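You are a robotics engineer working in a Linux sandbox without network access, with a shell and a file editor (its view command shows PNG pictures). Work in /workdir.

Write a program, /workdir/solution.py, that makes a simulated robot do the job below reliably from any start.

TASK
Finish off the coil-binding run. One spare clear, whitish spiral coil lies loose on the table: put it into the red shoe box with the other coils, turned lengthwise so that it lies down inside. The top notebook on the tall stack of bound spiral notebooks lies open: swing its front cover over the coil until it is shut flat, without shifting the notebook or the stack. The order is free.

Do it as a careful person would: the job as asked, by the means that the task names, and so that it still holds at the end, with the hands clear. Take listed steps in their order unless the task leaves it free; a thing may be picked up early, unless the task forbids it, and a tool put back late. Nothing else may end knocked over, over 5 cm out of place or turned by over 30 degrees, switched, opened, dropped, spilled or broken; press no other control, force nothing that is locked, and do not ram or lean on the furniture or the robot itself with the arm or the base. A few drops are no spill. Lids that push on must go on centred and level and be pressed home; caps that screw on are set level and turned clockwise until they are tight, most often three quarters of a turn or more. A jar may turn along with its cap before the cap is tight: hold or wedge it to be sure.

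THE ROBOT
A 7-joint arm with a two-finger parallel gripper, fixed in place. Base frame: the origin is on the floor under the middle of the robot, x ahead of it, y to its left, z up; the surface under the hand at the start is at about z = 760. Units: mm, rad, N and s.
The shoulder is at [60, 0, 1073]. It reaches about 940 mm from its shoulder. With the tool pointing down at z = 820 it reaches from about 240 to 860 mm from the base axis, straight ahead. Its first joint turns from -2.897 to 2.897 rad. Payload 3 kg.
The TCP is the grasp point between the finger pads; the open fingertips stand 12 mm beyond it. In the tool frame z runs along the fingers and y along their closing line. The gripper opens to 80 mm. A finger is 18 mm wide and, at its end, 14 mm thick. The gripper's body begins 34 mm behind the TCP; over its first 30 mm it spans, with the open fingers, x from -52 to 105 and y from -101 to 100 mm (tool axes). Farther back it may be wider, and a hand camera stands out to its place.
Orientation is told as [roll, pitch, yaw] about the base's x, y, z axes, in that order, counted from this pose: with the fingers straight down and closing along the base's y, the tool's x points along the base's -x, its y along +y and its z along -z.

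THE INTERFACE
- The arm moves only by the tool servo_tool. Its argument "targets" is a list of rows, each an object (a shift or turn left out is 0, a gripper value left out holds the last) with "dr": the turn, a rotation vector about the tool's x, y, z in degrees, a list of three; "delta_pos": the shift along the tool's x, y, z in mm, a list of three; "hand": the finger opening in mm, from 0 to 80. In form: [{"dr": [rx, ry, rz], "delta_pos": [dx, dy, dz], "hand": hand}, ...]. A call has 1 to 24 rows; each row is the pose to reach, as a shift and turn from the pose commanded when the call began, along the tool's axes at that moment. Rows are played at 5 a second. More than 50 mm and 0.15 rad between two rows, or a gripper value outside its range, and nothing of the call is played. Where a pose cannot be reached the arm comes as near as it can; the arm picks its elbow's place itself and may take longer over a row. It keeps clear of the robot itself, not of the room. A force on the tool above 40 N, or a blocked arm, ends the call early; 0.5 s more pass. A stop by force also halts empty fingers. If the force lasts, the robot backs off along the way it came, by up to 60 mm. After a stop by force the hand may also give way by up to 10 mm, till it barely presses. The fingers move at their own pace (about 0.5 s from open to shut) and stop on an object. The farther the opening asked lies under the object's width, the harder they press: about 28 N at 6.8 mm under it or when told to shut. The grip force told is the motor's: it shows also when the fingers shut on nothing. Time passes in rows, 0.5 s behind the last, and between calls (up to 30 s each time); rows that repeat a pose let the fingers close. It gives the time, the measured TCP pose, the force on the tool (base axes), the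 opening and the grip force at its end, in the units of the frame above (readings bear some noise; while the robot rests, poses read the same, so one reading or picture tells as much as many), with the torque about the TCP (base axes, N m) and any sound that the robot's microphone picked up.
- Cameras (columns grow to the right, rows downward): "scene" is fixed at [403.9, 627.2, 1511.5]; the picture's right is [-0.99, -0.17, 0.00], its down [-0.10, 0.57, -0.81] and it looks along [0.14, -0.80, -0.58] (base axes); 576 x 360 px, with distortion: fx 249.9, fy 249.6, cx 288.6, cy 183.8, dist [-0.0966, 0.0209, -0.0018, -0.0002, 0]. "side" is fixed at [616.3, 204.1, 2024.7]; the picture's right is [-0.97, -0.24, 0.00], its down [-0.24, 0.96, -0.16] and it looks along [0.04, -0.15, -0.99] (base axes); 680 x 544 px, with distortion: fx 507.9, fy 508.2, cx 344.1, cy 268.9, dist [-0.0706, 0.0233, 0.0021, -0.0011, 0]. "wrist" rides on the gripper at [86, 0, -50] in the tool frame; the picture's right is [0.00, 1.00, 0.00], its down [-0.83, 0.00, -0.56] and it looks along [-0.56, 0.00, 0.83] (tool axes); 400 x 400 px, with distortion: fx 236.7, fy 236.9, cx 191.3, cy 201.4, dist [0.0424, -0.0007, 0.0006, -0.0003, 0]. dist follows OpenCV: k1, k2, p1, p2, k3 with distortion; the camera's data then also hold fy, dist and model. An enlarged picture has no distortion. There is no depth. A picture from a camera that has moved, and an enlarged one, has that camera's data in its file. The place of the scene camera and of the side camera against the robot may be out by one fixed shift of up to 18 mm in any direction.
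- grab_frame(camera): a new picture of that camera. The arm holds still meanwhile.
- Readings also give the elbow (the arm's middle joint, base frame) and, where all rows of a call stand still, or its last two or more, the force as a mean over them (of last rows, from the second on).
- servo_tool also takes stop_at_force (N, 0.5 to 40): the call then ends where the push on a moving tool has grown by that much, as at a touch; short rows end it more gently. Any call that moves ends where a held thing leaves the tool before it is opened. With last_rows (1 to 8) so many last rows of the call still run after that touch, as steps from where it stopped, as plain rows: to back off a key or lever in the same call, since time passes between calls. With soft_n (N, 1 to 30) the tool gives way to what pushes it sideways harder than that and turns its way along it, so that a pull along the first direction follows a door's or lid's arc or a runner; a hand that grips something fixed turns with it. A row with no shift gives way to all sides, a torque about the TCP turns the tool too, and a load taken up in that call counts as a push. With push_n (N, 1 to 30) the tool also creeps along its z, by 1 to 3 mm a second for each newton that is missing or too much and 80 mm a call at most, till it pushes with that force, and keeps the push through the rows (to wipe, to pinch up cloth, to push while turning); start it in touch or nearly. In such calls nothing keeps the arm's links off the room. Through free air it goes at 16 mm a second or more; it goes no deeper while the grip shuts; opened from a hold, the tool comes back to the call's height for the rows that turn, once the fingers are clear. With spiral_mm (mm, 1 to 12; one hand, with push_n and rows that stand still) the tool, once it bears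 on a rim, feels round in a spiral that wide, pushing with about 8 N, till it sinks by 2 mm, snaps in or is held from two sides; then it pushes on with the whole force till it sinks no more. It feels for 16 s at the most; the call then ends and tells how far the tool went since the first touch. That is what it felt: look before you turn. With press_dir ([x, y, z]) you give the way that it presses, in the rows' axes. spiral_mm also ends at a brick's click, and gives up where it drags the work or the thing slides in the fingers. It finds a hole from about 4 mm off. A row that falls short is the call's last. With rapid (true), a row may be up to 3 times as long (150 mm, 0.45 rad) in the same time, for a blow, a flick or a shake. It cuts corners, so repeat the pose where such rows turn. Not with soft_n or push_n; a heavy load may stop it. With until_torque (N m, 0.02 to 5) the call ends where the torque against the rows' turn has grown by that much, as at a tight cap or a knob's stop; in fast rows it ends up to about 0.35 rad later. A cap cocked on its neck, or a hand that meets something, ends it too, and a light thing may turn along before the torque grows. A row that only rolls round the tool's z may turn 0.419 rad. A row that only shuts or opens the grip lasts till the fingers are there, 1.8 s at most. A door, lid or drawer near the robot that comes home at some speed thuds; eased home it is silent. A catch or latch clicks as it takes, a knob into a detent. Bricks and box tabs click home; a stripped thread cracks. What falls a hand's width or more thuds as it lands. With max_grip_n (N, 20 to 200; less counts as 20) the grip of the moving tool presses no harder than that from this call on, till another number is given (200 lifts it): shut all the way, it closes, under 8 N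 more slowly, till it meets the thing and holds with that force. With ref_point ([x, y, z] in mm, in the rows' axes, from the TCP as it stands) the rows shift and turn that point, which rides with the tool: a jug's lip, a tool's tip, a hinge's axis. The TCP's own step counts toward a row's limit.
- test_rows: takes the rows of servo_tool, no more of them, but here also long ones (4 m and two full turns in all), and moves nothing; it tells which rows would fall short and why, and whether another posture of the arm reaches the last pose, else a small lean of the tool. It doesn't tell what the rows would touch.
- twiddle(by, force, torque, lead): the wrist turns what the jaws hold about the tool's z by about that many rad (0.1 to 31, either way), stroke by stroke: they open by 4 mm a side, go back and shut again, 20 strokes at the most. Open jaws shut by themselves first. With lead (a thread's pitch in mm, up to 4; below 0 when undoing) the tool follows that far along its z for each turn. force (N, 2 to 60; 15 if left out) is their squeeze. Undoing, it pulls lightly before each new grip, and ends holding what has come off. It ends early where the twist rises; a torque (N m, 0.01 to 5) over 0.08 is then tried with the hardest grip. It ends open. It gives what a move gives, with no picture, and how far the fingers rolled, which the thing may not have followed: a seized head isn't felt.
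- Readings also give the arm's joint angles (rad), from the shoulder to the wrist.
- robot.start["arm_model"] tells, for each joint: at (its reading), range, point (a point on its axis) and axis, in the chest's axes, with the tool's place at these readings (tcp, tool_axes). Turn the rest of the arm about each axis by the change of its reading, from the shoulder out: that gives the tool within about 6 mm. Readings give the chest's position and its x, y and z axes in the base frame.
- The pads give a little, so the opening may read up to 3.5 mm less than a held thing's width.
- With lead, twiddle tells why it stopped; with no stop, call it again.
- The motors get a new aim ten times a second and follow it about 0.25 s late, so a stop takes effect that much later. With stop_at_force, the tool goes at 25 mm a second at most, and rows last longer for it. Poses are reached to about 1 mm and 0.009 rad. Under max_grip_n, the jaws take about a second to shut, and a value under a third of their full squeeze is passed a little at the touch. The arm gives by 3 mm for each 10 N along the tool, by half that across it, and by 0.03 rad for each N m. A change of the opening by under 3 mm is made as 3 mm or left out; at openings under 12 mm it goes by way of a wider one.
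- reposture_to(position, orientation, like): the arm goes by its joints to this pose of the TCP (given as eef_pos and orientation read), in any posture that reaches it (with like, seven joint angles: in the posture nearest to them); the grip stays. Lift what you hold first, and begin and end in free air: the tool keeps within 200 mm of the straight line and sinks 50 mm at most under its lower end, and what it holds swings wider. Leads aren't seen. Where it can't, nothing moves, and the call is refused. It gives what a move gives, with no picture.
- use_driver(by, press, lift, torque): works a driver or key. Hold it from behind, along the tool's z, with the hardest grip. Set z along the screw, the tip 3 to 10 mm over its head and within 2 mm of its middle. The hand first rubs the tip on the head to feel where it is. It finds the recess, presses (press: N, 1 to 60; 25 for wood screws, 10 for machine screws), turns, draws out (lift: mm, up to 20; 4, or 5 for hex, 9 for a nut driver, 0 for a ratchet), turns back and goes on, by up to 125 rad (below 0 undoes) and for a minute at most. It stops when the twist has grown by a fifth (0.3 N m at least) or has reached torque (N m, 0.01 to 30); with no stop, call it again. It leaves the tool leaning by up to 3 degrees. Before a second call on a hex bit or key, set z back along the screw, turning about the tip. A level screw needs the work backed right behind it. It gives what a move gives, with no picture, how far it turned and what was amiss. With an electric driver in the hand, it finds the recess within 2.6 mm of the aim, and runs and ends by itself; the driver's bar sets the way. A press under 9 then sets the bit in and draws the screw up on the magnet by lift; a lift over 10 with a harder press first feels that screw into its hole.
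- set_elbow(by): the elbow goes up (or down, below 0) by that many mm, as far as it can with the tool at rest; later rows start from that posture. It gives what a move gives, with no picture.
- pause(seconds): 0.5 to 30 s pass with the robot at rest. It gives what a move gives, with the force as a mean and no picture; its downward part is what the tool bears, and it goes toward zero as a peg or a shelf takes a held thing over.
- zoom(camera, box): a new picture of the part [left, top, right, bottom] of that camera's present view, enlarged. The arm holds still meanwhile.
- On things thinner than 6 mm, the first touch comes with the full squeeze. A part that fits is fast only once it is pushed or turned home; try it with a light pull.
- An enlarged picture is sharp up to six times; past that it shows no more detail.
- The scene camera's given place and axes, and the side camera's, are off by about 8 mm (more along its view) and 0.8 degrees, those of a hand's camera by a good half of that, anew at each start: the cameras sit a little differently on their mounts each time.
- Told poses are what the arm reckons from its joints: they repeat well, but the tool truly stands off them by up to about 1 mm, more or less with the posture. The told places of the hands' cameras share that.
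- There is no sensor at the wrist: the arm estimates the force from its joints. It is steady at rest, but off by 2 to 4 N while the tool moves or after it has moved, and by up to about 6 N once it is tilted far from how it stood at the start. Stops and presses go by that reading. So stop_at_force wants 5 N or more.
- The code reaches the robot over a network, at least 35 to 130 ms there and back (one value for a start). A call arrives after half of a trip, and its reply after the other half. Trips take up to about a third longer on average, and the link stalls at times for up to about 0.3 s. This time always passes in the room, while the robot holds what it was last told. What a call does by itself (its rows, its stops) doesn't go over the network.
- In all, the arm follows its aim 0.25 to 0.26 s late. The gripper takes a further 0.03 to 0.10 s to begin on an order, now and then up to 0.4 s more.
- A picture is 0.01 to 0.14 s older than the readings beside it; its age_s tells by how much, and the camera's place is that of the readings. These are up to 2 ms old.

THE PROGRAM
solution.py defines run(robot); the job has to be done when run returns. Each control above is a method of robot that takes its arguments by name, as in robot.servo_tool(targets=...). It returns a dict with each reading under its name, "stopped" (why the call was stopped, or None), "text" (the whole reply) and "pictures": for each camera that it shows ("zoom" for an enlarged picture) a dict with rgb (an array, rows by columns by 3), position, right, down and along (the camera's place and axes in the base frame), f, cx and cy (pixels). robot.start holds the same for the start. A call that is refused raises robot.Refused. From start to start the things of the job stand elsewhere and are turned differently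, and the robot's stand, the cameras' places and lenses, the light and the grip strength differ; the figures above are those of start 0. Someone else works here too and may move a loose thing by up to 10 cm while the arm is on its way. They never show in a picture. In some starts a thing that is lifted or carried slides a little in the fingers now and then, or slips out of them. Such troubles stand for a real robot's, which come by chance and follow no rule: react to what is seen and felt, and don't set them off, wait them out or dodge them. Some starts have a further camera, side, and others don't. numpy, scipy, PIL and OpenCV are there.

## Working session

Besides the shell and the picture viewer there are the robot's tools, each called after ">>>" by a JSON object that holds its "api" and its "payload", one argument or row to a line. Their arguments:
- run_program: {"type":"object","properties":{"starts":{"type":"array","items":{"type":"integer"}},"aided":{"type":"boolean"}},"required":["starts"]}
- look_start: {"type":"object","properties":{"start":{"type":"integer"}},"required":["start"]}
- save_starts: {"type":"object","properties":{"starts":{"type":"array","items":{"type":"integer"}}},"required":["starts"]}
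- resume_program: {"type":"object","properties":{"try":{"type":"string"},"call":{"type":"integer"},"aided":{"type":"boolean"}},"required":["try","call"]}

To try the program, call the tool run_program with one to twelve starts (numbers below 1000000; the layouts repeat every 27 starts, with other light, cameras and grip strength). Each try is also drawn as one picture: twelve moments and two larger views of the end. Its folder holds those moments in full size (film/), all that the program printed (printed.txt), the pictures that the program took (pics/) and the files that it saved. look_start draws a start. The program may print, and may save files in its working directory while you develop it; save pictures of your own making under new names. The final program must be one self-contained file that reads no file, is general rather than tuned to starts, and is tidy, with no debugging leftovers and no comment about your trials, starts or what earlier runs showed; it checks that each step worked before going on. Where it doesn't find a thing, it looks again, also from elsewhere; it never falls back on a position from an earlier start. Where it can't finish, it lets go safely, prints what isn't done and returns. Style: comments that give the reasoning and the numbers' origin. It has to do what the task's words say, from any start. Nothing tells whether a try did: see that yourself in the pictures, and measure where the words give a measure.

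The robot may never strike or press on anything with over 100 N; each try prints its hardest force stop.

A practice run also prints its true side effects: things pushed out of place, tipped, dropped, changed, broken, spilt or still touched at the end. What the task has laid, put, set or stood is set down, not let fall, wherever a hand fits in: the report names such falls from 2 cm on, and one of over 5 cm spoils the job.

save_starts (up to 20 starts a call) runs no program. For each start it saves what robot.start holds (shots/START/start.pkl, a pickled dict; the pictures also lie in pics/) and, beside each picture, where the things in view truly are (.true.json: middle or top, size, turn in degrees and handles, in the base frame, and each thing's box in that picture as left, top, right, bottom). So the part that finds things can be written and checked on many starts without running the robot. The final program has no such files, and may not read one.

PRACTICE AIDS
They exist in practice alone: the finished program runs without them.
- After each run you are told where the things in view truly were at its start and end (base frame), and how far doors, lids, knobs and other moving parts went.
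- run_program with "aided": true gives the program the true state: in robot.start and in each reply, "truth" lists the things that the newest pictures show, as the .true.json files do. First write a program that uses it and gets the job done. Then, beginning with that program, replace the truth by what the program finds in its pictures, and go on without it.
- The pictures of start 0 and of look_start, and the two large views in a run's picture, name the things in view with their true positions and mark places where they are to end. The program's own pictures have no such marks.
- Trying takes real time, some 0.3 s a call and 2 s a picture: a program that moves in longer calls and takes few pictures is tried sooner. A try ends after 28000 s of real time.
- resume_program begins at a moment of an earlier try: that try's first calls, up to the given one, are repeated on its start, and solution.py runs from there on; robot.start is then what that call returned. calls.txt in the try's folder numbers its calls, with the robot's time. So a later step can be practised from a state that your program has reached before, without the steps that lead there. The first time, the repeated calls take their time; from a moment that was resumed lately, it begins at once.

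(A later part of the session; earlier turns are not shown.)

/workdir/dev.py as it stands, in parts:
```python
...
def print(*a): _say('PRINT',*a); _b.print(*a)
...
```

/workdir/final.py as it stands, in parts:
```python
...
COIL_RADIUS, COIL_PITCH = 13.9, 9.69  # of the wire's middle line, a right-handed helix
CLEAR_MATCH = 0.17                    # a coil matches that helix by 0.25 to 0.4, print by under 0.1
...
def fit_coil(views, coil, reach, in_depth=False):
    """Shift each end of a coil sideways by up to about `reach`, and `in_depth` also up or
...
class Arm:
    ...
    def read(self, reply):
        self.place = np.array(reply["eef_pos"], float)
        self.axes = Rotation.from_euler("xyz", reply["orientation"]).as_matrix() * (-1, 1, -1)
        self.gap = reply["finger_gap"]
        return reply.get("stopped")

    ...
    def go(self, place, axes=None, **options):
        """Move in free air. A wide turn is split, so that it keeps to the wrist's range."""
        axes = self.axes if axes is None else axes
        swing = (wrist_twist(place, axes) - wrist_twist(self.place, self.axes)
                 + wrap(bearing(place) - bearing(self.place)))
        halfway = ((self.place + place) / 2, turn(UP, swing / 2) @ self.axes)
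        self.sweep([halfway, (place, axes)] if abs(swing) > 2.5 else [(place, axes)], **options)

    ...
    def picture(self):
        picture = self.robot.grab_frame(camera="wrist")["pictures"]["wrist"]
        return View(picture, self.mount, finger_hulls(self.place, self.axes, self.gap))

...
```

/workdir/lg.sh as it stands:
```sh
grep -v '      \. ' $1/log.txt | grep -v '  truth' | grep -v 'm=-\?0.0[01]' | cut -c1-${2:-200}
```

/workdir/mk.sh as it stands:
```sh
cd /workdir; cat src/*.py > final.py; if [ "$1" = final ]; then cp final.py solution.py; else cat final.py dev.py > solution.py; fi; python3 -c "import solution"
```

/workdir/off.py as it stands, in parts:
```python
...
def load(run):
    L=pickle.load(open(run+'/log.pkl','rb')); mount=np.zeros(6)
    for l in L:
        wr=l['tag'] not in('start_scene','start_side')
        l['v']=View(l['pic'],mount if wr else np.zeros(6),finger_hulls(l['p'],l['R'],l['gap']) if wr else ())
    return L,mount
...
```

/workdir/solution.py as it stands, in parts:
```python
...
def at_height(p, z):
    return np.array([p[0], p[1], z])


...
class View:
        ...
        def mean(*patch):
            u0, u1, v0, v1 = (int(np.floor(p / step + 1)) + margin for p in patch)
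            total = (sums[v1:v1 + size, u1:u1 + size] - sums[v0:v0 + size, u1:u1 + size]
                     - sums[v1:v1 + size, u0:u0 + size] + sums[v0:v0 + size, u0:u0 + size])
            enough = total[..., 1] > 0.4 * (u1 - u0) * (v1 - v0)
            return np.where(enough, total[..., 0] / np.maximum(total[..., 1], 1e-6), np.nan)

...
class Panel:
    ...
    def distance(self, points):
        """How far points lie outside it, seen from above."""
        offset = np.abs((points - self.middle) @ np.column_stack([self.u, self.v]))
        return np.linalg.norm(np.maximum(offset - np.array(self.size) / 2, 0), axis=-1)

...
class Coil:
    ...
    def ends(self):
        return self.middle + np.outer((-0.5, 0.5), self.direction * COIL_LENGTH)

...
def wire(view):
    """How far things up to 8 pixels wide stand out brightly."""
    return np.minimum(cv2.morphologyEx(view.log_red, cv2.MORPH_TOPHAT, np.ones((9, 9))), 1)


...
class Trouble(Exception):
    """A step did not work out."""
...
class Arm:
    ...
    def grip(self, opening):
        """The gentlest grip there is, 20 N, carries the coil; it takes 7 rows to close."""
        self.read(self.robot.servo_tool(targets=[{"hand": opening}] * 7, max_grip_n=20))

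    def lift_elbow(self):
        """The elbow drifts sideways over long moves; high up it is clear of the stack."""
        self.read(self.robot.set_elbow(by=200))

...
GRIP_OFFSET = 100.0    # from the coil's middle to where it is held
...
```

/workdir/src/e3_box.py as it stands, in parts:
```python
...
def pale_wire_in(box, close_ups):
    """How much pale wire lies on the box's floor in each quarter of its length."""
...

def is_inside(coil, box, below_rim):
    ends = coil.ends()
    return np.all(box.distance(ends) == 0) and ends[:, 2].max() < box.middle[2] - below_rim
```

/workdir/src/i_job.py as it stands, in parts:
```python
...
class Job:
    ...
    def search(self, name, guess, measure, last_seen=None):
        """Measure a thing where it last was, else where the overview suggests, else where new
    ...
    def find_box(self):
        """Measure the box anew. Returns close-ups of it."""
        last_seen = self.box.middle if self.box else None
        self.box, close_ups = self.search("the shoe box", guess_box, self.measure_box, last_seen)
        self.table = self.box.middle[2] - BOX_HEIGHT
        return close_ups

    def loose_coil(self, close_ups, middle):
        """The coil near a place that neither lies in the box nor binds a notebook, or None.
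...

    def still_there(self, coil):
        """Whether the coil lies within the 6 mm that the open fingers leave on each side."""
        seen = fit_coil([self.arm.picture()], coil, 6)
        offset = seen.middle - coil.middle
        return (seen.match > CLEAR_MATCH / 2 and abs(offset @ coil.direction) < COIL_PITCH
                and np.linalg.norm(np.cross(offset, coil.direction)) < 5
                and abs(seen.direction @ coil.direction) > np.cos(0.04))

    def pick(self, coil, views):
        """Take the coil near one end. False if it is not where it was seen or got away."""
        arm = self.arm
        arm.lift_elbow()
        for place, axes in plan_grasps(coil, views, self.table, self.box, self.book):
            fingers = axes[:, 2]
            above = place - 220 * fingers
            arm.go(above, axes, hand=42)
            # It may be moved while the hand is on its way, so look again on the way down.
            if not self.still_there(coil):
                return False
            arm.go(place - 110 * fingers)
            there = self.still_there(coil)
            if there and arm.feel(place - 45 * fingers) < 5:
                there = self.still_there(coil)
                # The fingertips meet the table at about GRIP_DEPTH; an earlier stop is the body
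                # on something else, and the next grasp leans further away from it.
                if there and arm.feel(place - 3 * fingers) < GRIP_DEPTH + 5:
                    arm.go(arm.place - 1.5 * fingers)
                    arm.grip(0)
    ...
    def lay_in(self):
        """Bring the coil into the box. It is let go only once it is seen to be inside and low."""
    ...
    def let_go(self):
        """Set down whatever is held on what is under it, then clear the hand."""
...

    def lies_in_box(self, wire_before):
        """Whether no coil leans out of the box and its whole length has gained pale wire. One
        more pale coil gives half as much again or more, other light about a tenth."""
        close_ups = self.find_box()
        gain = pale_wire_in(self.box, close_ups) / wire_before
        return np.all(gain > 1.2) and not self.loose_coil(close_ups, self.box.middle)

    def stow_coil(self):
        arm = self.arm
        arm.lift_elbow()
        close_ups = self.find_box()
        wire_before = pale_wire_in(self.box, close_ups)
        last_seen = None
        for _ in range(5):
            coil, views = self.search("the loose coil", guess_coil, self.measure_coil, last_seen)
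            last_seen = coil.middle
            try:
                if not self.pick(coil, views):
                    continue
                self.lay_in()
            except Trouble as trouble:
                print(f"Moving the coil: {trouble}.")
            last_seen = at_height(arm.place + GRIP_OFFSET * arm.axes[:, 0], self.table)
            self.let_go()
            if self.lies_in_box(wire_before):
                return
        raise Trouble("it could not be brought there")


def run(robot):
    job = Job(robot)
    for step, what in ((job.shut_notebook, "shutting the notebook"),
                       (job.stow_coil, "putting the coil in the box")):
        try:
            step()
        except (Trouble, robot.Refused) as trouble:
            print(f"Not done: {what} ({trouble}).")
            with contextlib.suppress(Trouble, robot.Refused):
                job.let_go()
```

```bash
cd /workdir && sh mk.sh final && for s in 57 54; do echo == $s; sh lg.sh runs/017_start$s 170 | grep -v 'fit_panel\|mount\|fit_coil' | awk '/PRINT/{p=1} p' | head -60; done
```

```text
== 57
 110.5 PRINT Moving the coil: the coil slipped out of the fingers.
 114.1 let_go -> None
 119.3 guess_box -> [G(0.29 [337.3 102.  872. ] 16°), G(0.13 [733.3 324.  872. ] 88°), G(0.10 [541.3 138.  872. ] 4°)]
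 119.3 fit_box -> Panel([340.3 100.7 872. ] 17.5°)
 119.3 pale_wire_in -> [10.399999618530273, 11.640000343322754, 16.049999237060547, 29.90999984741211]
 119.3 lies_in_box -> False
 127.6 pale_coils -> [Coil([323.5 166.7 777.2] 18.0° el -0.5 m=0.32), Coil([323.1 166.6 777. ] 18.0° el -0.4 m=0.32), Coil([455.6  97.4 855.2] 146.2° el -28.0 m=0.28)]
 127.6 measure_coil -> [Coil([455.6  97.4 855.2] 146.2° el -28.0 m=0.28), [V, V]]
 132.6 plan_grasps -> [[[528.9  48.3 902.2], R(x[-0.79, 0.53, -0.33] z[0.27, -0.18, -0.95])], [[528.9  48.3 902.2], R(x[-0.76, 0.55, -0.33] z[0.14, -0.36, -0.92])]]
 136.0 still_there -> True
 137.5 still_there -> False
 138.8 pick -> False
 143.7 pale_coils -> [Coil([455.6  97.4 854.8] 146.3° el -28.1 m=0.29), Coil([455.6  97.5 854.8] 146.3° el -28.1 m=0.29), Coil([322.1 165.5 777.1] 17.8° el -0.5 m=0.28)]
 143.7 measure_coil -> [Coil([455.6  97.4 854.8] 146.3° el -28.1 m=0.29), [V, V]]
 148.5 plan_grasps -> [[[529.   48.4 901.9], R(x[-0.79, 0.52, -0.33] z[0.27, -0.18, -0.95])], [[529.   48.4 901.9], R(x[-0.76, 0.55, -0.33] z[0.14, -0.36, -0.92])]]
 152.1 still_there -> True
 153.4 still_there -> False
 154.7 pick -> False
 159.7 pale_coils -> [Coil([456.1  96.9 855.8] 146.3° el -28.1 m=0.30), Coil([455.4  97.4 855.1] 146.3° el -28.0 m=0.29), Coil([322.4 165.5 777.5] 17.7° el -0.5 m=0.28)]
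 159.7 measure_coil -> [Coil([456.1  96.9 855.8] 146.3° el -28.1 m=0.30), [V, V]]
 164.2 plan_grasps -> [[[529.5  48.  902.9], R(x[-0.79, 0.52, -0.33] z[0.27, -0.18, -0.95])], [[529.5  48.  902.9], R(x[-0.77, 0.55, -0.33] z[0.14, -0.36, -0.92])]]
 167.8 still_there -> True
 169.2 still_there -> False
 170.6 pick -> False
 175.6 pale_coils -> [Coil([455.8  97.  855.2] 146.3° el -28.0 m=0.30), Coil([455.9  97.  855.3] 146.3° el -28.0 m=0.30), Coil([321.2 165.3 777.1] 17.7° el -0.6 m=0.28)]
 175.6 measure_coil -> [Coil([455.8  97.  855.2] 146.3° el -28.0 m=0.30), [V, V]]
 180.2 plan_grasps -> [[[529.3  48.1 902.1], R(x[-0.79, 0.52, -0.33] z[0.27, -0.18, -0.95])], [[529.3  48.1 902.1], R(x[-0.77, 0.55, -0.33] z[0.14, -0.36, -0.92])]]
 183.9 still_there -> True
 185.3 still_there -> False
 186.7 pick -> False
 186.7 PRINT Not done: putting the coil in the box (it could not be brought there).
 188.8 let_go -> None
== 54
 103.0 PRINT Moving the coil: the coil slipped out of the fingers.
 106.3 let_go -> None
 113.7 guess_box -> [G(0.55 [ 529.8 -107.9  872. ] 76°), G(0.13 [577.8  36.1 872. ] 68°), G(0.13 [ 703.8 -113.9  872. ] 152°)]
 113.7 fit_box -> Panel([ 530.1 -108.1  872. ] 75.6°)
 113.7 pale_wire_in -> [11.4399995803833, 14.010000228881836, 18.1200008392334, 23.579999923706055]
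 113.7 lies_in_box -> False
 121.9 pale_coils -> [Coil([ 591.5 -125.4  776.3] 75.6° el -0.0 m=0.27), Coil([ 591.5 -126.   775.8] 75.5° el -0.2 m=0.26), Coil([502.6  -2.1 847.2] 70.0° el 29.9 m=0.26)
 121.9 measure_coil -> [Coil([502.6  -2.1 847.2] 70.0° el 29.9 m=0.26), [V, V]]
 126.6 plan_grasps -> [[[532.2  79.3 897.1], R(x[-0.32, -0.88, -0.36] z[0.12, 0.34, -0.93])], [[532.2  79.3 897.1], R(x[-0.35, -0.86, -0.36] z[0.33, 0.25, -0.91])], [[532
 128.9 still_there -> True
 130.2 still_there -> True
 133.6 feel -> 1.17
 133.6 still_there -> False
 135.3 pick -> False
 141.3 pale_coils -> [Coil([ 591.3 -126.3  776.3] 75.5° el -0.2 m=0.27), Coil([ 591.5 -126.1  775.8] 75.6° el -0.1 m=0.27), Coil([503.1  -1.  849.1] 70.0° el 30.2 m=0.26)
 141.3 measure_coil -> [Coil([503.1  -1.  849.1] 70.0° el 30.2 m=0.26), [V, V]]
 146.0 plan_grasps -> [[[532.7  80.2 899.3], R(x[-0.32, -0.88, -0.36] z[0.12, 0.34, -0.93])], [[532.7  80.2 899.3], R(x[-0.35, -0.86, -0.36] z[0.33, 0.25, -0.91])], [[532
 148.2 still_there -> True
 149.5 still_there -> True
 152.9 feel -> 1.37
 152.9 still_there -> False
 154.9 pick -> False
 160.8 pale_coils -> [Coil([ 592.  -124.1  776. ] 75.6° el 0.1 m=0.27), Coil([ 591.8 -124.5  776.5] 75.6° el -0.0 m=0.26), Coil([502.6  -2.3 846.8] 70.0° el 29.9 m=0.25)]
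 160.8 measure_coil -> [Coil([502.6  -2.3 846.8] 70.0° el 29.9 m=0.25), [V, V]]
 165.2 plan_grasps -> [[[532.3  79.2 896.7], R(x[-0.32, -0.88, -0.36] z[0.12, 0.34, -0.93])], [[532.3  79.2 896.7], R(x[-0.35, -0.86, -0.36] z[0.33, 0.25, -0.91])], [[532
 167.4 still_there -> True
 168.7 still_there -> True
 172.1 feel -> 0.19
 172.1 still_there -> False
 174.0 pick -> False
 179.8 pale_coils -> [Coil([ 591.6 -125.6  777. ] 75.6° el 0.0 m=0.26), Coil([ 591.7 -125.7  776.4] 75.6° el 0.1 m=0.26), Coil([502.5  -3.8 846.8] 69.9° el 29.9 m=0.25)]
 179.8 measure_coil -> [Coil([502.5  -3.8 846.8] 69.9° el 29.9 m=0.25), [V, V]]
 184.5 plan_grasps -> [[[532.2  77.6 896.6], R(x[-0.32, -0.88, -0.36] z[0.12, 0.33, -0.93])], [[532.2  77.6 896.6], R(x[-0.35, -0.86, -0.36] z[0.33, 0.25, -0.91])], [[532
 186.8 still_there -> True
 188.2 still_there -> True
 191.6 feel -> 0.38
 191.6 still_there -> False
 193.4 pick -> False
 193.4 PRINT Not done: putting the coil in the box (it could not be brought there).
 195.6 let_go -> None
```

View /workdir/runs/017_start57/film.png

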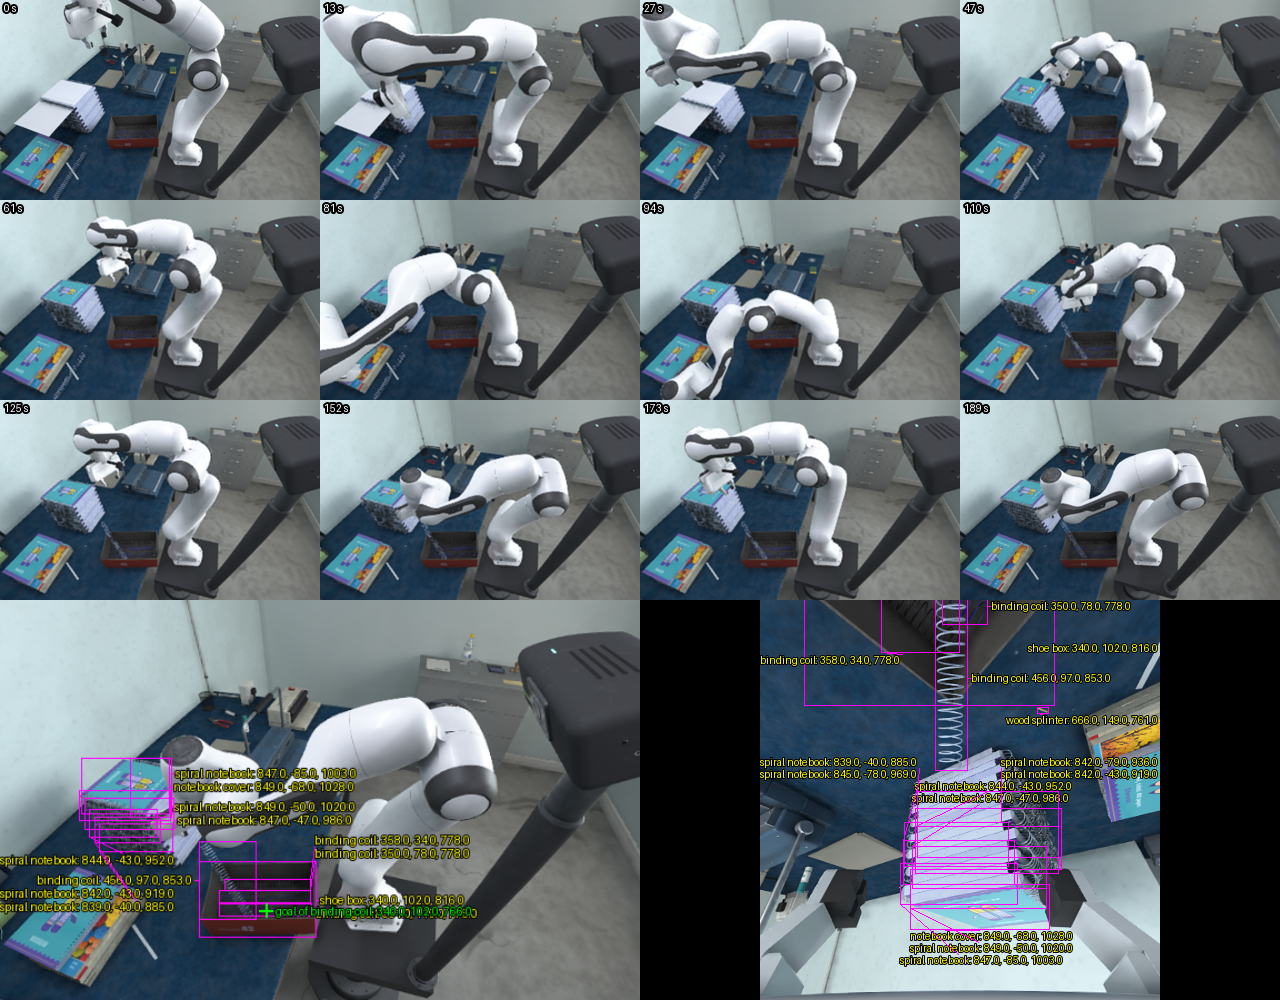

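```bash
cd /workdir && python3 - <<'E'
import pickle,numpy as np
L=pickle.load(open('runs/017_start57/log.pkl','rb'))
for l in L:
    tr=[(t['name'][:6],np.round(t['centre']).tolist(),t.get('yaw')) for t in l['truth'] if t['name']=='shoe box']
    print(l['t'],l['tag'],l['p'].round(),tr)
    if l['t']>125: break
E
grep '      \. ' runs/017_start57/log.txt | awk '$1>60 && $1<115' | cut -c1-190
```

```text
2.2 survey [ 394.  244. 1368.] [('shoe b', [372.0, -24.0, 816.0], -71.0)]
4.8 survey [ 480.   -0. 1367.] [('shoe b', [372.0, -24.0, 816.0], -71.0)]
7.1 survey [ 395. -244. 1370.] [('shoe b', [372.0, -24.0, 816.0], -71.0)]
9.1 survey [ 380. -228. 1318.] [('shoe b', [372.0, -24.0, 816.0], -71.0)]
11.4 survey [ 456.    0. 1315.] [('shoe b', [372.0, -24.0, 816.0], -71.0)]
13.5 survey [ 380.  229. 1316.] [('shoe b', [372.0, -24.0, 816.0], -71.0)]
21.4 measure_notebook [ 616.  -47. 1335.] [('shoe b', [372.0, -24.0, 816.0], -71.0)]
23.6 measure_notebook [ 693.   48. 1286.] [('shoe b', [372.0, -24.0, 816.0], -71.0)]
25.1 measure_notebook [ 617.  143. 1333.] [('shoe b', [372.0, -24.0, 816.0], -71.0)]
30.8 swing_cover [ 732.  306. 1140.] [('shoe b', [372.0, -24.0, 816.0], -71.0)]
53.4 shut_notebook [ 608. -151. 1355.] [('shoe b', [372.0, -24.0, 816.0], -71.0)]
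55.7 shut_notebook [ 611.   39. 1358.] [('shoe b', [372.0, -24.0, 816.0], -71.0)]
60.8 measure_box [ 434.  -99. 1201.] [('shoe b', [372.0, -24.0, 816.0], -71.0)]
60.8 measure_box [ 434.  -99. 1201.] [('shoe b', [372.0, -24.0, 816.0], -71.0)]
63.4 measure_box [ 429.   74. 1196.] [('shoe b', [372.0, -24.0, 816.0], -71.0)]
63.4 measure_box [ 429.   74. 1196.] [('shoe b', [372.0, -24.0, 816.0], -71.0)]
70.3 measure_coil [ 643.  268. 1218.] [('shoe b', [372.0, -24.0, 816.0], -71.0)]
70.3 measure_coil [ 643.  268. 1218.] [('shoe b', [372.0, -24.0, 816.0], -71.0)]
73.0 measure_coil [ 536.  411. 1210.] [('shoe b', [372.0, -24.0, 816.0], -71.0)]
73.0 measure_coil [ 536.  411. 1210.] [('shoe b', [372.0, -24.0, 816.0], -71.0)]
82.7 still_there [586. 475. 986.] [('shoe b', [372.0, -24.0, 816.0], -71.0)]
84.1 still_there [611. 456. 879.] [('shoe b', [372.0, -24.0, 816.0], -71.0)]
87.4 still_there [625. 447. 818.] [('shoe b', [372.0, -24.0, 816.0], -71.0)]
110.5 check_hold [481. -37. 983.] [('shoe b', [340.0, 102.0, 816.0], -73.0)]
116.7 measure_box [ 435.  -99. 1200.] [('shoe b', [340.0, 102.0, 816.0], -73.0)]
116.7 measure_box [ 435.  -99. 1200.] [('shoe b', [340.0, 102.0, 816.0], -73.0)]
119.3 measure_box [ 430.   75. 1196.] [('shoe b', [340.0, 102.0, 816.0], -73.0)]
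119.3 measure_box [ 430.   75. 1196.] [('shoe b', [340.0, 102.0, 816.0], -73.0)]
125.0 measure_coil [ 463.  -53. 1202.] [('shoe b', [340.0, 102.0, 816.0], -73.0)]
125.0 measure_coil [ 463.  -53. 1202.] [('shoe b', [340.0, 102.0, 816.0], -73.0)]
127.6 measure_coil [ 434.  124. 1197.] [('shoe b', [340.0, 102.0, 816.0], -73.0)]
  60.8       . servo_tool ['look_from'] [434.0, -98.9, 1201.1] q [-0.58, -0.28, 0.21, 1.99, 0.18, 1.84, -0.13] gap 80.0 el [62.0, 18.9, 1399.2]
  63.4       . servo_tool ['look_from'] [429.0, 74.5, 1195.5] q [-0.28, -0.37, 0.54, 2.07, -0.15, 1.78, -0.52] gap 80.0 el [24.9, 54.0, 1393.1]
  70.3       . servo_tool ['look_from'] [642.6, 268.5, 1217.5] q [-0.04, 0.51, 0.65, 1.06, -0.1, 1.8, 0.15] gap 80.0 el [272.9, 40.0, 1317.0]
  73.0       . servo_tool ['look_from'] [535.6, 410.6, 1210.5] q [0.25, 0.42, 0.79, 1.27, -0.63, 1.77, -0.34] gap 80.0 el [221.0, 100.9, 1338.0]
  80.8       . set_elbow ['pick'] [535.4, 410.9, 1210.4] q [0.26, 0.41, 0.78, 1.26, -0.62, 1.76, -0.34] gap 80.0 el [220.0, 102.1, 1339.2]
  82.7       . servo_tool ['pick'] [586.5, 474.7, 986.2] q [0.25, 0.69, 0.73, 1.48, -0.78, 1.21, -0.37] gap 42.1 el [287.1, 113.9, 1278.0]
  84.1       . servo_tool ['pick'] [611.0, 456.4, 879.0] q [0.26, 0.83, 0.63, 1.5, -0.87, 1.04, -0.33] gap 42.1 el [315.9, 119.8, 1237.1]
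  87.4       . servo_tool ['pick'] [625.0, 446.7, 817.7] q [0.27, 0.95, 0.59, 1.46, -0.93, 0.98, -0.31] gap 42.1 el [333.1, 124.0, 1201.9]
  90.0       . servo_tool ['pick'] [634.5, 441.1, 781.1] q [0.29, 1.02, 0.55, 1.41, -0.96, 0.94, -0.31] gap 42.1 el [340.9, 128.0, 1178.8]
  91.2       . servo_tool ['pick'] [634.1, 441.0, 781.1] q [0.29, 1.02, 0.55, 1.42, -0.95, 0.94, -0.31] gap 42.1 el [340.9, 128.0, 1178.8]
  92.0       . servo_tool ['pick'] [634.0, 441.0, 782.3] q [0.29, 1.01, 0.55, 1.42, -0.96, 0.94, -0.31] gap 42.1 el [341.1, 127.8, 1180.1]
  94.4       . servo_tool ['pick'] [634.0, 441.0, 782.2] q [0.29, 1.01, 0.55, 1.42, -0.96, 0.94, -0.31] gap 28.8 el [341.1, 127.8, 1180.1]
  95.6       . servo_tool ['pick'] [624.9, 447.1, 820.9] q [0.28, 0.93, 0.58, 1.46, -0.92, 0.98, -0.32] gap 28.8 el [331.0, 125.1, 1204.9]
  97.0       . servo_tool ['lay_in'] [624.4, 446.7, 962.2] q [0.22, 0.73, 0.69, 1.46, -0.79, 1.16, -0.42] gap 28.8 el [301.0, 106.0, 1265.0]
  98.9       . servo_tool ['lay_in'] [494.0, 262.5, 967.6] q [-0.24, -0.01, 0.84, 2.39, -0.4, 0.7, -0.64] gap 28.8 el [125.7, 47.0, 1389.0]
 103.3       . servo_tool ['lay_in'] [572.1, 100.2, 982.5] q [-0.4, -0.04, 0.56, 2.43, 0.63, 0.56, 0.21] gap 29.0 el [129.0, 18.0, 1392.0]
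 104.9       . servo_tool ['lay_in'] [481.2, -36.8, 982.8] q [-0.56, -0.31, 0.39, 2.66, 0.75, 0.76, -0.17] gap 28.8 el [56.9, 39.2, 1397.1]
 107.1       . servo_tool ['lay_in'] [481.4, -36.7, 982.8] q [-0.56, -0.31, 0.39, 2.66, 0.75, 0.75, -0.17] gap 59.8 el [56.9, 39.2, 1397.1]
 110.5       . servo_tool ['lay_in'] [481.4, -36.7, 982.8] q [-0.56, -0.31, 0.39, 2.66, 0.75, 0.75, -0.17] gap 0.0 el [56.9, 39.2, 1397.1]
 111.5       . servo_tool ['let_go'] [481.4, -36.5, 999.6] q [-0.56, -0.35, 0.38, 2.65, 0.72, 0.8, -0.14] gap 0.0 el [46.1, 44.9, 1396.0]
 114.1       . servo_tool ['let_go'] [481.5, -36.5, 1000.1] q [-0.56, -0.35, 0.38, 2.65, 0.72, 0.8, -0.14] gap 79.8 el [46.1, 44.9, 1396.0]
```

```bash
cd /workdir && for s in 57 54; do echo == $s; grep -B1 'still_there\|measure_coil' runs/017_start$s/log.txt | grep -v '^--' | grep -v '      \. '| cut -c1-150 | head -32 | tail -24; done; python3 - <<'E'
import pickle,numpy as np
L=pickle.load(open('/workdir/runs/014_start57/log.pkl','rb'))
for l in L[-8:]:
    tr=[(t['name'][:6],np.round(t['centre']).tolist(),t.get('yaw')) for t in l['truth'] if t['name']=='shoe box']
    print(l['t'],l['tag'],l['p'].round(),tr)
E
```

```text
== 57
 127.6 pale_coils -> [Coil([323.5 166.7 777.2] 18.0° el -0.5 m=0.32), Coil([323.1 166.6 777. ] 18.0° el -0.4 m=0.32), Coil([455.6  97.4 855.2] 146.2° 
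 127.6 measure_coil -> [Coil([455.6  97.4 855.2] 146.2° el -28.0 m=0.28), [V, V]]
 136.0 fit_coil -> Coil([451.8  99.  853.1] 146.4° el -28.0 m=0.39)
 136.0 still_there -> True
 137.5 fit_coil -> Coil([433.6 110.3 841.7] 147.2° el -28.0 m=0.33)
 137.5 still_there -> False
 143.7 pale_coils -> [Coil([455.6  97.4 854.8] 146.3° el -28.1 m=0.29), Coil([455.6  97.5 854.8] 146.3° el -28.1 m=0.29), Coil([322.1 165.5 777.1] 17.
 143.7 measure_coil -> [Coil([455.6  97.4 854.8] 146.3° el -28.1 m=0.29), [V, V]]
 152.1 fit_coil -> Coil([451.3  99.6 852.2] 146.5° el -28.1 m=0.39)
 152.1 still_there -> True
 153.4 fit_coil -> Coil([431.  112.4 839.5] 147.2° el -28.1 m=0.36)
 153.4 still_there -> False
 159.7 pale_coils -> [Coil([456.1  96.9 855.8] 146.3° el -28.1 m=0.30), Coil([455.4  97.4 855.1] 146.3° el -28.0 m=0.29), Coil([322.4 165.5 777.5] 17.
 159.7 measure_coil -> [Coil([456.1  96.9 855.8] 146.3° el -28.1 m=0.30), [V, V]]
 167.8 fit_coil -> Coil([450.8  99.3 852.8] 146.5° el -28.1 m=0.38)
 167.8 still_there -> True
 169.2 fit_coil -> Coil([433.9 111.  841.8] 146.7° el -28.1 m=0.33)
 169.2 still_there -> False
 175.6 pale_coils -> [Coil([455.8  97.  855.2] 146.3° el -28.0 m=0.30), Coil([455.9  97.  855.3] 146.3° el -28.0 m=0.30), Coil([321.2 165.3 777.1] 17.
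 175.6 measure_coil -> [Coil([455.8  97.  855.2] 146.3° el -28.0 m=0.30), [V, V]]
 183.9 fit_coil -> Coil([451.7  99.6 852.6] 146.3° el -28.0 m=0.38)
 183.9 still_there -> True
 185.3 fit_coil -> Coil([431.2 113.5 839.4] 146.1° el -28.0 m=0.36)
 185.3 still_there -> False
== 54
 121.9 pale_coils -> [Coil([ 591.5 -125.4  776.3] 75.6° el -0.0 m=0.27), Coil([ 591.5 -126.   775.8] 75.5° el -0.2 m=0.26), Coil([502.6  -2.1 847.2] 7
 121.9 measure_coil -> [Coil([502.6  -2.1 847.2] 70.0° el 29.9 m=0.26), [V, V]]
 128.9 fit_coil -> Coil([501.5  -3.8 846.1] 69.9° el 29.9 m=0.37)
 128.9 still_there -> True
 130.2 fit_coil -> Coil([502.5  -0.6 848. ] 69.8° el 29.9 m=0.26)
 130.2 still_there -> True
 133.6 fit_coil -> Coil([495.1 -23.8 834. ] 70.8° el 29.9 m=0.24)
 133.6 still_there -> False
 141.3 pale_coils -> [Coil([ 591.3 -126.3  776.3] 75.5° el -0.2 m=0.27), Coil([ 591.5 -126.1  775.8] 75.6° el -0.1 m=0.27), Coil([503.1  -1.  849.1] 7
 141.3 measure_coil -> [Coil([503.1  -1.  849.1] 70.0° el 30.2 m=0.26), [V, V]]
 148.2 fit_coil -> Coil([501.6  -4.3 846.9] 70.0° el 30.2 m=0.36)
 148.2 still_there -> True
 149.5 fit_coil -> Coil([501.8  -2.6 847.9] 69.8° el 30.2 m=0.27)
 149.5 still_there -> True
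 152.9 fit_coil -> Coil([496.9 -15.1 840.1] 70.0° el 30.2 m=0.25)
 152.9 still_there -> False
 160.8 pale_coils -> [Coil([ 592.  -124.1  776. ] 75.6° el 0.1 m=0.27), Coil([ 591.8 -124.5  776.5] 75.6° el -0.0 m=0.26), Coil([502.6  -2.3 846.8] 70
 160.8 measure_coil -> [Coil([502.6  -2.3 846.8] 70.0° el 29.9 m=0.25), [V, V]]
 167.4 fit_coil -> Coil([501.8  -4.1 845.6] 70.1° el 29.9 m=0.37)
 167.4 still_there -> True
 168.7 fit_coil -> Coil([502.4  -1.6 847.1] 70.1° el 29.9 m=0.24)
 168.7 still_there -> True
 172.1 fit_coil -> Coil([493.6 -26.1 832.1] 70.5° el 29.9 m=0.23)
 172.1 still_there -> False
117.5 after [ 470.  -45. 1202.] [('shoe b', [372.0, -24.0, 816.0], -71.0)]
117.5 after [ 470.  -45. 1202.] [('shoe b', [372.0, -24.0, 816.0], -71.0)]
120.1 after [ 440.  131. 1198.] [('shoe b', [372.0, -24.0, 816.0], -71.0)]
120.1 after [ 440.  131. 1198.] [('shoe b', [372.0, -24.0, 816.0], -71.0)]
122.9 after_box [ 434.  -99. 1200.] [('shoe b', [372.0, -24.0, 816.0], -71.0)]
122.9 after_box [ 434.  -99. 1200.] [('shoe b', [372.0, -24.0, 816.0], -71.0)]
125.5 after_box [ 430.   76. 1196.] [('shoe b', [372.0, -24.0, 816.0], -71.0)]
125.5 after_box [ 430.   76. 1196.] [('shoe b', [372.0, -24.0, 816.0], -71.0)]
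```

```bash
cd /workdir && for s in 55 60 63; do echo == $s; sh lg.sh runs/017_start$s 190 | grep -v 'fit_panel\|mount\|fit_coil\|guess_box' | awk '/PRINT/{p=1} p' | head -36; done
```

```text
== 55
 108.6 PRINT Moving the coil: the coil slipped out of the fingers.
 111.9 let_go -> None
 117.7 fit_box -> Panel([ 414.  -150.6  872. ] 14.2°)
 117.7 pale_wire_in -> [13.170000076293945, 19.3700008392334, 17.239999771118164, 17.059999465942383]
 117.7 lies_in_box -> False
 124.8 pale_coils -> [Coil([452.2 -71.2 844.4] 17.2° el 16.5 m=0.27), Coil([451.9 -71.2 844.4] 17.2° el 16.5 m=0.27), Coil([ 427.4 -213.1  775.5] 14.1° el -0.3 m=0.26)]
 124.8 measure_coil -> [Coil([452.2 -71.2 844.4] 17.2° el 16.5 m=0.27), [V, V]]
 129.6 plan_grasps -> [[[543.8 -42.9 872.8], R(x[-0.95, -0.29, -0.13] z[0.12, 0.04, -0.99])], [[543.8 -42.9 872.8], R(x[-0.96, -0.26, -0.13] z[0.18, -0.18, -0.97])], [[543.8 -42.9 872.8], R(
 131.4 still_there -> True
 132.7 still_there -> True
 136.1 feel -> 0.64
 136.1 still_there -> True
 138.5    STOP ['pick'] [541.9, -43.8, 885.2] stopped in row 2: the force on the tool changed by as much as was asked; the commanded pose now lies on the row's line, as far along as the tool
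 139.5    STOP ['pick'] [542.2, -43.7, 885.2] stopped in row 1: the force on the tool changed by as much as was asked; the commanded pose now lies on the row's line, as far along as the tool
 139.5 feel -> 9.54
 144.0 pick -> True
 144.0 plan_drop -> [[496.8 -85.6 815.2], R(x[-0.95, -0.31, -0.0] z[-0.12, 0.37, -0.92])]
 144.0 fit_hold -> H(15,13°,-1,-5°)
 147.0 fit_hold -> H(15,15°,1,-7°)
 148.7 fit_hold -> H(15,15°,-1,-5°)
 151.0 fit_hold -> H(15,16°,0,-5°)
 153.6 fit_hold -> H(15,16°,1,-6°)
 153.6 unmoved -> True
 156.3 fit_hold -> H(15,15°,0,-6°)
 160.9    STOP ['lower'] [494.4, -95.9, 845.8] stopped in row 3: the held thing left the tool; the commanded pose is now the measured one [0.9, -0.2, 0.6]
 161.7 feel -> 0.62
 163.3 feel -> 0.83
 164.6    STOP ['lower'] [497.2, -86.0, 815.2] stopped in row 1: the force on the tool changed by as much as was asked; the commanded pose now lies on the row's line, as far along as the too
 165.6    STOP ['lower'] [497.5, -85.7, 814.8] stopped in row 1: the force on the tool changed by as much as was asked; the commanded pose now lies on the row's line, as far along as the too
 165.6 feel -> 9.60
 165.6 lay_in RAISED Trouble('the coil slipped out of the fingers')
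 165.6 PRINT Moving the coil: the coil slipped out of the fingers.
 169.7 let_go -> None
 175.6 fit_box -> Panel([ 414.2 -150.7  872. ] 14.0°)
 175.6 pale_wire_in -> [20.389999389648438, 20.31999969482422, 15.850000381469727, 9.6899995803833]
 175.6 lies_in_box -> False
== 60
 107.2 PRINT Moving the coil: the coil slipped out of the fingers.
 110.4 let_go -> None
 115.8 fit_box -> Panel([436.8 -78.8 872. ] 131.8°)
 115.8 pale_wire_in -> [9.630000114440918, 13.670000076293945, 15.699999809265137, 15.609999656677246]
 115.8 lies_in_box -> False
 122.8 pale_coils -> [Coil([ 386.6 -117.3  776.9] 131.8° el 0.1 m=0.25), Coil([454.9  -1.3 843.5] 135.7° el 15.3 m=0.23)]
 122.8 measure_coil -> [Coil([454.9  -1.3 843.5] 135.7° el 15.3 m=0.23), [V, V]]
 127.4 plan_grasps -> [[[385.9  66.1 869.9], R(x[0.71, -0.69, -0.11] z[-0.08, 0.08, -0.99])], [[385.9  66.1 869.9], R(x[0.74, -0.67, -0.11] z[-0.23, -0.09, -0.97])], [[385.9  66.1 869.9], R(
 130.8 still_there -> True
 132.0 still_there -> True
 135.3 feel -> 0.53
 135.3 still_there -> True
 137.7    STOP ['pick'] [387.9, 65.0, 883.9] stopped in row 2: the force on the tool changed by as much as was asked; the commanded pose now lies on the row's line, as far along as the tool 
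 138.7    STOP ['pick'] [388.1, 65.2, 883.9] stopped in row 1: the force on the tool changed by as much as was asked; the commanded pose now lies on the row's line, as far along as the tool 
 138.7 feel -> 11.18
 143.6 pick -> True
 143.6 plan_drop -> [[ 464.6 -183.1  817.8], R(x[-0.59, 0.81, 0.0] z[-0.31, -0.23, -0.92])]
 143.6 fit_hold -> H(15,9°,1,1°)
 146.3 fit_hold -> H(14,9°,0,1°)
 147.7 fit_hold -> H(19,5°,1,1°)
 155.3 fit_hold -> H(16,7°,-1,2°)
 157.9 fit_hold -> H(15,7°,-0,1°)
 157.9 unmoved -> True
 160.2 fit_hold -> H(16,7°,-0,1°)
 164.6 feel -> 0.33
 165.8    STOP ['lower'] [464.4, -183.0, 820.0] stopped in row 1: the force on the tool changed by as much as was asked; the commanded pose now lies on the row's line, as far along as the to
 166.9    STOP ['lower'] [464.6, -183.1, 818.1] stopped in row 1: the force on the tool changed by as much as was asked; the commanded pose now lies on the row's line, as far along as the to
 166.9 feel -> 10.33
 166.9 fit_hold -> H(17,-3°,-0,1°)
 169.7 lay_in -> None
 173.4 let_go -> None
 179.0 fit_box -> Panel([436.7 -77.5 872. ] 131.6°)
 179.0 pale_wire_in -> [14.3100004196167, 17.969999313354492, 19.299999237060547, 15.470000267028809]
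 179.0 pale_coils -> [Coil([393.7 -97.1 793.5] 129.4° el -0.0 m=0.32), Coil([393.2 -96.6 793.6] 129.4° el 0.2 m=0.32)]
 179.0 lies_in_box -> False
 187.6 pale_coils -> [Coil([394.3 -97.3 793.8] 129.4° el 0.2 m=0.33), Coil([394.3 -97.3 793.6] 129.4° el 0.3 m=0.33)]
== 63
 102.9 PRINT Moving the coil: the coil slipped out of the fingers.
 106.2 let_go -> None
 111.8 fit_box -> Panel([411.1 -33.4 872. ] 174.2°)
 111.8 pale_wire_in -> [16.489999771118164, 16.850000381469727, 11.649999618530273, 10.770000457763672]
 111.8 lies_in_box -> False
 118.1 pale_coils -> [Coil([479.6  83.6 775.4] 165.4° el 0.1 m=0.41), Coil([479.6  83.7 775.5] 165.3° el 0.0 m=0.41)]
 122.0 plan_grasps -> [[[382.9 108.9 775.4], R(x[0.97, -0.2, 0.15] z[0.07, -0.37, -0.93])]]
 125.6 still_there -> True
 126.8 still_there -> True
 130.1 feel -> 0.64
 130.1 still_there -> True
 131.2    STOP ['pick'] [379.8, 124.1, 814.4] stopped in row 1: the force on the tool changed by as much as was asked; the commanded pose now lies on the row's line, as far along as the tool
 131.2 feel -> 38.99
 132.8 pick -> False
 142.4 pale_coils -> [Coil([480.   83.7 774.8] 165.5° el 0.4 m=0.37), Coil([480.2  83.8 774.7] 165.5° el 0.4 m=0.37), Coil([399.8 -92.4 778.2] 174.0° el 0.5 m=0.21)]
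 146.9 plan_grasps -> [[[576.8  58.7 774.8], R(x[-0.94, 0.3, 0.15] z[-0.24, -0.29, -0.93])], [[383.1 108.8 774.8], R(x[0.97, -0.2, 0.15] z[0.07, -0.37, -0.93])]]
 149.8 still_there -> True
 151.0 still_there -> True
 154.5    STOP ['pick'] [588.8, 72.4, 820.5] stopped in row 2: the force on the tool changed by as much as was asked; the commanded pose now lies on the row's line, as far along as the tool 
 155.7    STOP ['pick'] [588.8, 72.4, 820.3] stopped in row 1: the force on the tool changed by as much as was asked; the commanded pose now lies on the row's line, as far along as the tool 
 155.7 feel -> 4.04
 155.7 still_there -> True
 156.8    STOP ['pick'] [588.6, 72.5, 820.2] stopped in row 1: the force on the tool changed by as much as was asked; the commanded pose now lies on the row's line, as far along as the tool 
 156.8 feel -> 45.88
 165.4 still_there -> True
 166.6 still_there -> True
 169.9 feel -> 0.95
 169.9 still_there -> True
 171.1    STOP ['pick'] [380.1, 122.8, 813.9] stopped in row 1: the force on the tool changed by as much as was asked; the commanded pose now lies on the row's line, as far along as the tool
 171.1 feel -> 38.63
 172.6 pick -> False
 182.4 pale_coils -> [Coil([479.9  83.8 774.8] 165.5° el 0.3 m=0.41), Coil([479.8  83.9 774.5] 165.5° el 0.3 m=0.41), Coil([397.5 -95.5 776.9] 173.5° el 0.6 m=0.23)]
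 186.7 plan_grasps -> [[[383.1 108.9 774.8], R(x[0.97, -0.2, 0.15] z[0.07, -0.37, -0.93])]]
 190.5 still_there -> True
 191.8 still_there -> True
 195.1 feel -> 0.69
```

```bash
cd /workdir && python3 - <<'E'
import re
p='src/i_job.py'; s=open(p).read()
old=s[s.index('    def still_there(self, coil):'):s.index('    def pick(self, coil, views):')]
new='''    def still_there(self, coil, whole=False):
        """Whether the coil lies within the 6 mm that the open fingers leave on each side. Its
        place lengthwise shows only while the `whole` of it is in view."""
        seen = fit_coil([self.arm.picture()], coil, 6)
        offset = seen.middle - coil.middle
        if whole and abs(offset @ coil.direction) > COIL_PITCH:
            return False
        return (seen.match > CLEAR_MATCH / 2 and abs(seen.direction @ coil.direction) > np.cos(0.04)
                and np.linalg.norm(np.cross(offset, coil.direction)) < 5)

'''
s=s.replace(old,new)
s=s.replace('''            if not self.still_there(coil):
                return False
            arm.go(place - 110''','''            if not self.still_there(coil, whole=True):
                return False
            arm.go(place - 110''')
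open(p,'w').write(s)
E
for r in runs/015_* runs/016_* runs/017_*; do echo $r $(grep 'pale_wire_in\|lies_in_box' $r/log.txt | sed 's/\([0-9]\.[0-9]\)[0-9]*/\1/g; s/pale_wire_in ->//; s/lies_in_box ->//' | awk '{$1="";printf "%s |",$0}'); done
```

```text
runs/015_start64 [12.3, 13.8, 15.5, 17.7] | [21.1, 26.1, 27.6, 30.8] | True |
runs/015_start65 [14.1, 15.0, 14.3, 10.8] | [28.4, 27.9, 26.2, 20.1] | True |
runs/015_start66 [13.3, 13.4, 12.8, 10.3] | [18.5, 20.0, 19.2, 17.8] | True |
runs/015_start67 [9.0, 9.6, 12.8, 12.3] | [17.1, 20.3, 22.9, 22.8] | True |
runs/015_start68 [10.9, 11.2, 9.3, 7.7] | [18.6, 15.4, 12.6, 11.4] | True |
runs/015_start69 [12.9, 15.7, 15.8, 11.6] | [19.7, 25.1, 25.2, 19.8] | True |
runs/016_start66 [13.1, 13.7, 12.8, 11.0] | [24.0, 21.4, 19.9, 15.0] | True |
runs/016_start70 [11.4, 12.9, 13.9, 12.8] | [21.6, 23.2, 27.0, 24.8] | True |
runs/016_start71 [13.5, 15.0, 15.9, 14.9] | [25.1, 24.9, 27.6, 25.3] | True |
runs/016_start72 [13.7, 15.2, 16.6, 15.6] | [24.8, 24.8, 27.8, 25.1] | True |
runs/017_start54 [11.9, 12.5, 13.2, 11.8] | [11.4, 14.0, 18.1, 23.5] | False |
runs/017_start55 [11.4, 12.8, 11.1, 8.8] | [13.1, 19.3, 17.2, 17.0] | False | [20.3, 20.3, 15.8, 9.6] | False |
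runs/017_start57 [12.6, 12.4, 13.3, 13.6] | [10.3, 11.6, 16.0, 29.9] | False |
runs/017_start58 [12.9, 15.1, 17.1, 13.6] | [12.9, 23.4, 41.4, 48.6] | False | [22.7, 24.7, 28.8, 21.2] | True |
runs/017_start60 [9.7, 11.5, 10.9, 8.0] | [9.6, 13.6, 15.6, 15.6] | False | [14.3, 17.9, 19.2, 15.4] | False |
runs/017_start63 [16.9, 16.7, 11.5, 11.4] | [16.4, 16.8, 11.6, 10.7] | False |
```

```bash
cd /workdir && python3 - <<'E'
p='src/e3_box.py'; s=open(p).read()
old=s[s.index('def is_inside'):]
new='''def is_inside(coil, box, below_rim):
    """With both ends under the rim, a coil whose middle is inside cannot cross a wall."""
    return box.distance(coil.middle) == 0 and coil.ends()[:, 2].max() < box.middle[2] - below_rim


'''
s=s.replace(old,new); open(p,'w').write(s)
p='src/i_job.py'; s=open(p).read()
old=s[s.index('    def lies_in_box'):s.index('def run(robot)')]
new='''    def stow_coil(self):
        """It is done once no coil leans out of the box and the box has gained pale wire. One
        more pale coil gives half as much again or more, other light about a tenth."""
        arm = self.arm
        arm.lift_elbow()
        close_ups = self.find_box()
        wire_before = pale_wire_in(self.box, close_ups)
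        last_seen, gain = None, np.ones(4)
        for _ in range(5):
            try:
                coil, views = self.search("the coil", guess_coil, self.measure_coil, last_seen)
            except Trouble:
                if gain.mean() > 1.2:  # it is in the box after all, partly hidden by a wall
                    return
                raise
            last_seen = coil.middle
            try:
                if not self.pick(coil, views):
                    continue
                self.lay_in()
            except Trouble as trouble:
                print(f"Moving the coil: {trouble}.")
            last_seen = at_height(arm.place + GRIP_OFFSET * arm.axes[:, 0], self.table)
            self.let_go()
            close_ups = self.find_box()
            gain = pale_wire_in(self.box, close_ups) / wire_before
            if gain.min() > 1.2 and not self.loose_coil(close_ups, self.box.middle):
                return
        raise Trouble("it could not be brought there")


'''
s=s.replace(old,new); open(p,'w').write(s)
E
cat > inj3.py <<'E'

_ch=Job.check_hold
def _bad_ch(job):
    arm=job.arm
    if not hasattr(job,'_k'):
        job._k=int(np.random.default_rng(int(arm.robot.start['pictures']['wrist']['rgb'].sum())).integers(1,7))
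        print('inject at',job._k)
    job._k-=1
    if job._k==0:
        arm.grip(60); arm.grip(0)
    return _ch(job)
Job.check_hold=_bad_ch
E
sh mk.sh && cat inj3.py >> solution.py && cat sm.py
```

```text
import sys,re,glob
for r in sys.argv[1:]:
    t=open(r+'/log.txt').read().splitlines(); o=[]; w0=None
    for l in t:
        if 'plan_grasps' in l: o.append('gz'+re.search(r'z(\[.*?\])',l).group(1).replace(' ',''))
        m=re.search(r'feel -> (\S+)',l)
        if m: o.append('f%.0f'%float(m.group(1)))
        m=re.search(r'fit_hold -> (\S+)',l)
        if m: o.append(m.group(1))
        m=re.search(r'measure_coil -> \[Coil\((.*?)\)',l)
        if m: o.append(re.sub(r'\.\d| m=.*','',re.sub(' +',' ',m.group(1))))
        m=re.search(r'pale_wire_in -> (.*)',l)
        if m:
            w=eval(m.group(1)); w0=w0 or w
            if w is not w0: o.append('gain%.2f'%min(a/b for a,b in zip(w,w0)))
        if 'False' in l or 'None' in l and ('fit_' in l or 'measure' in l) or 'RAISED' in l or 'PRINT' in l: o.append('!!'+l[7:90])
        if 'STOP' in l and 'as much as was asked' not in l: o.append('!!'+l[7:150])
        if 'lies_in_box -> True' in l: o.append('DONE')
    print(r.split('_')[-1],' '.join(o))
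```

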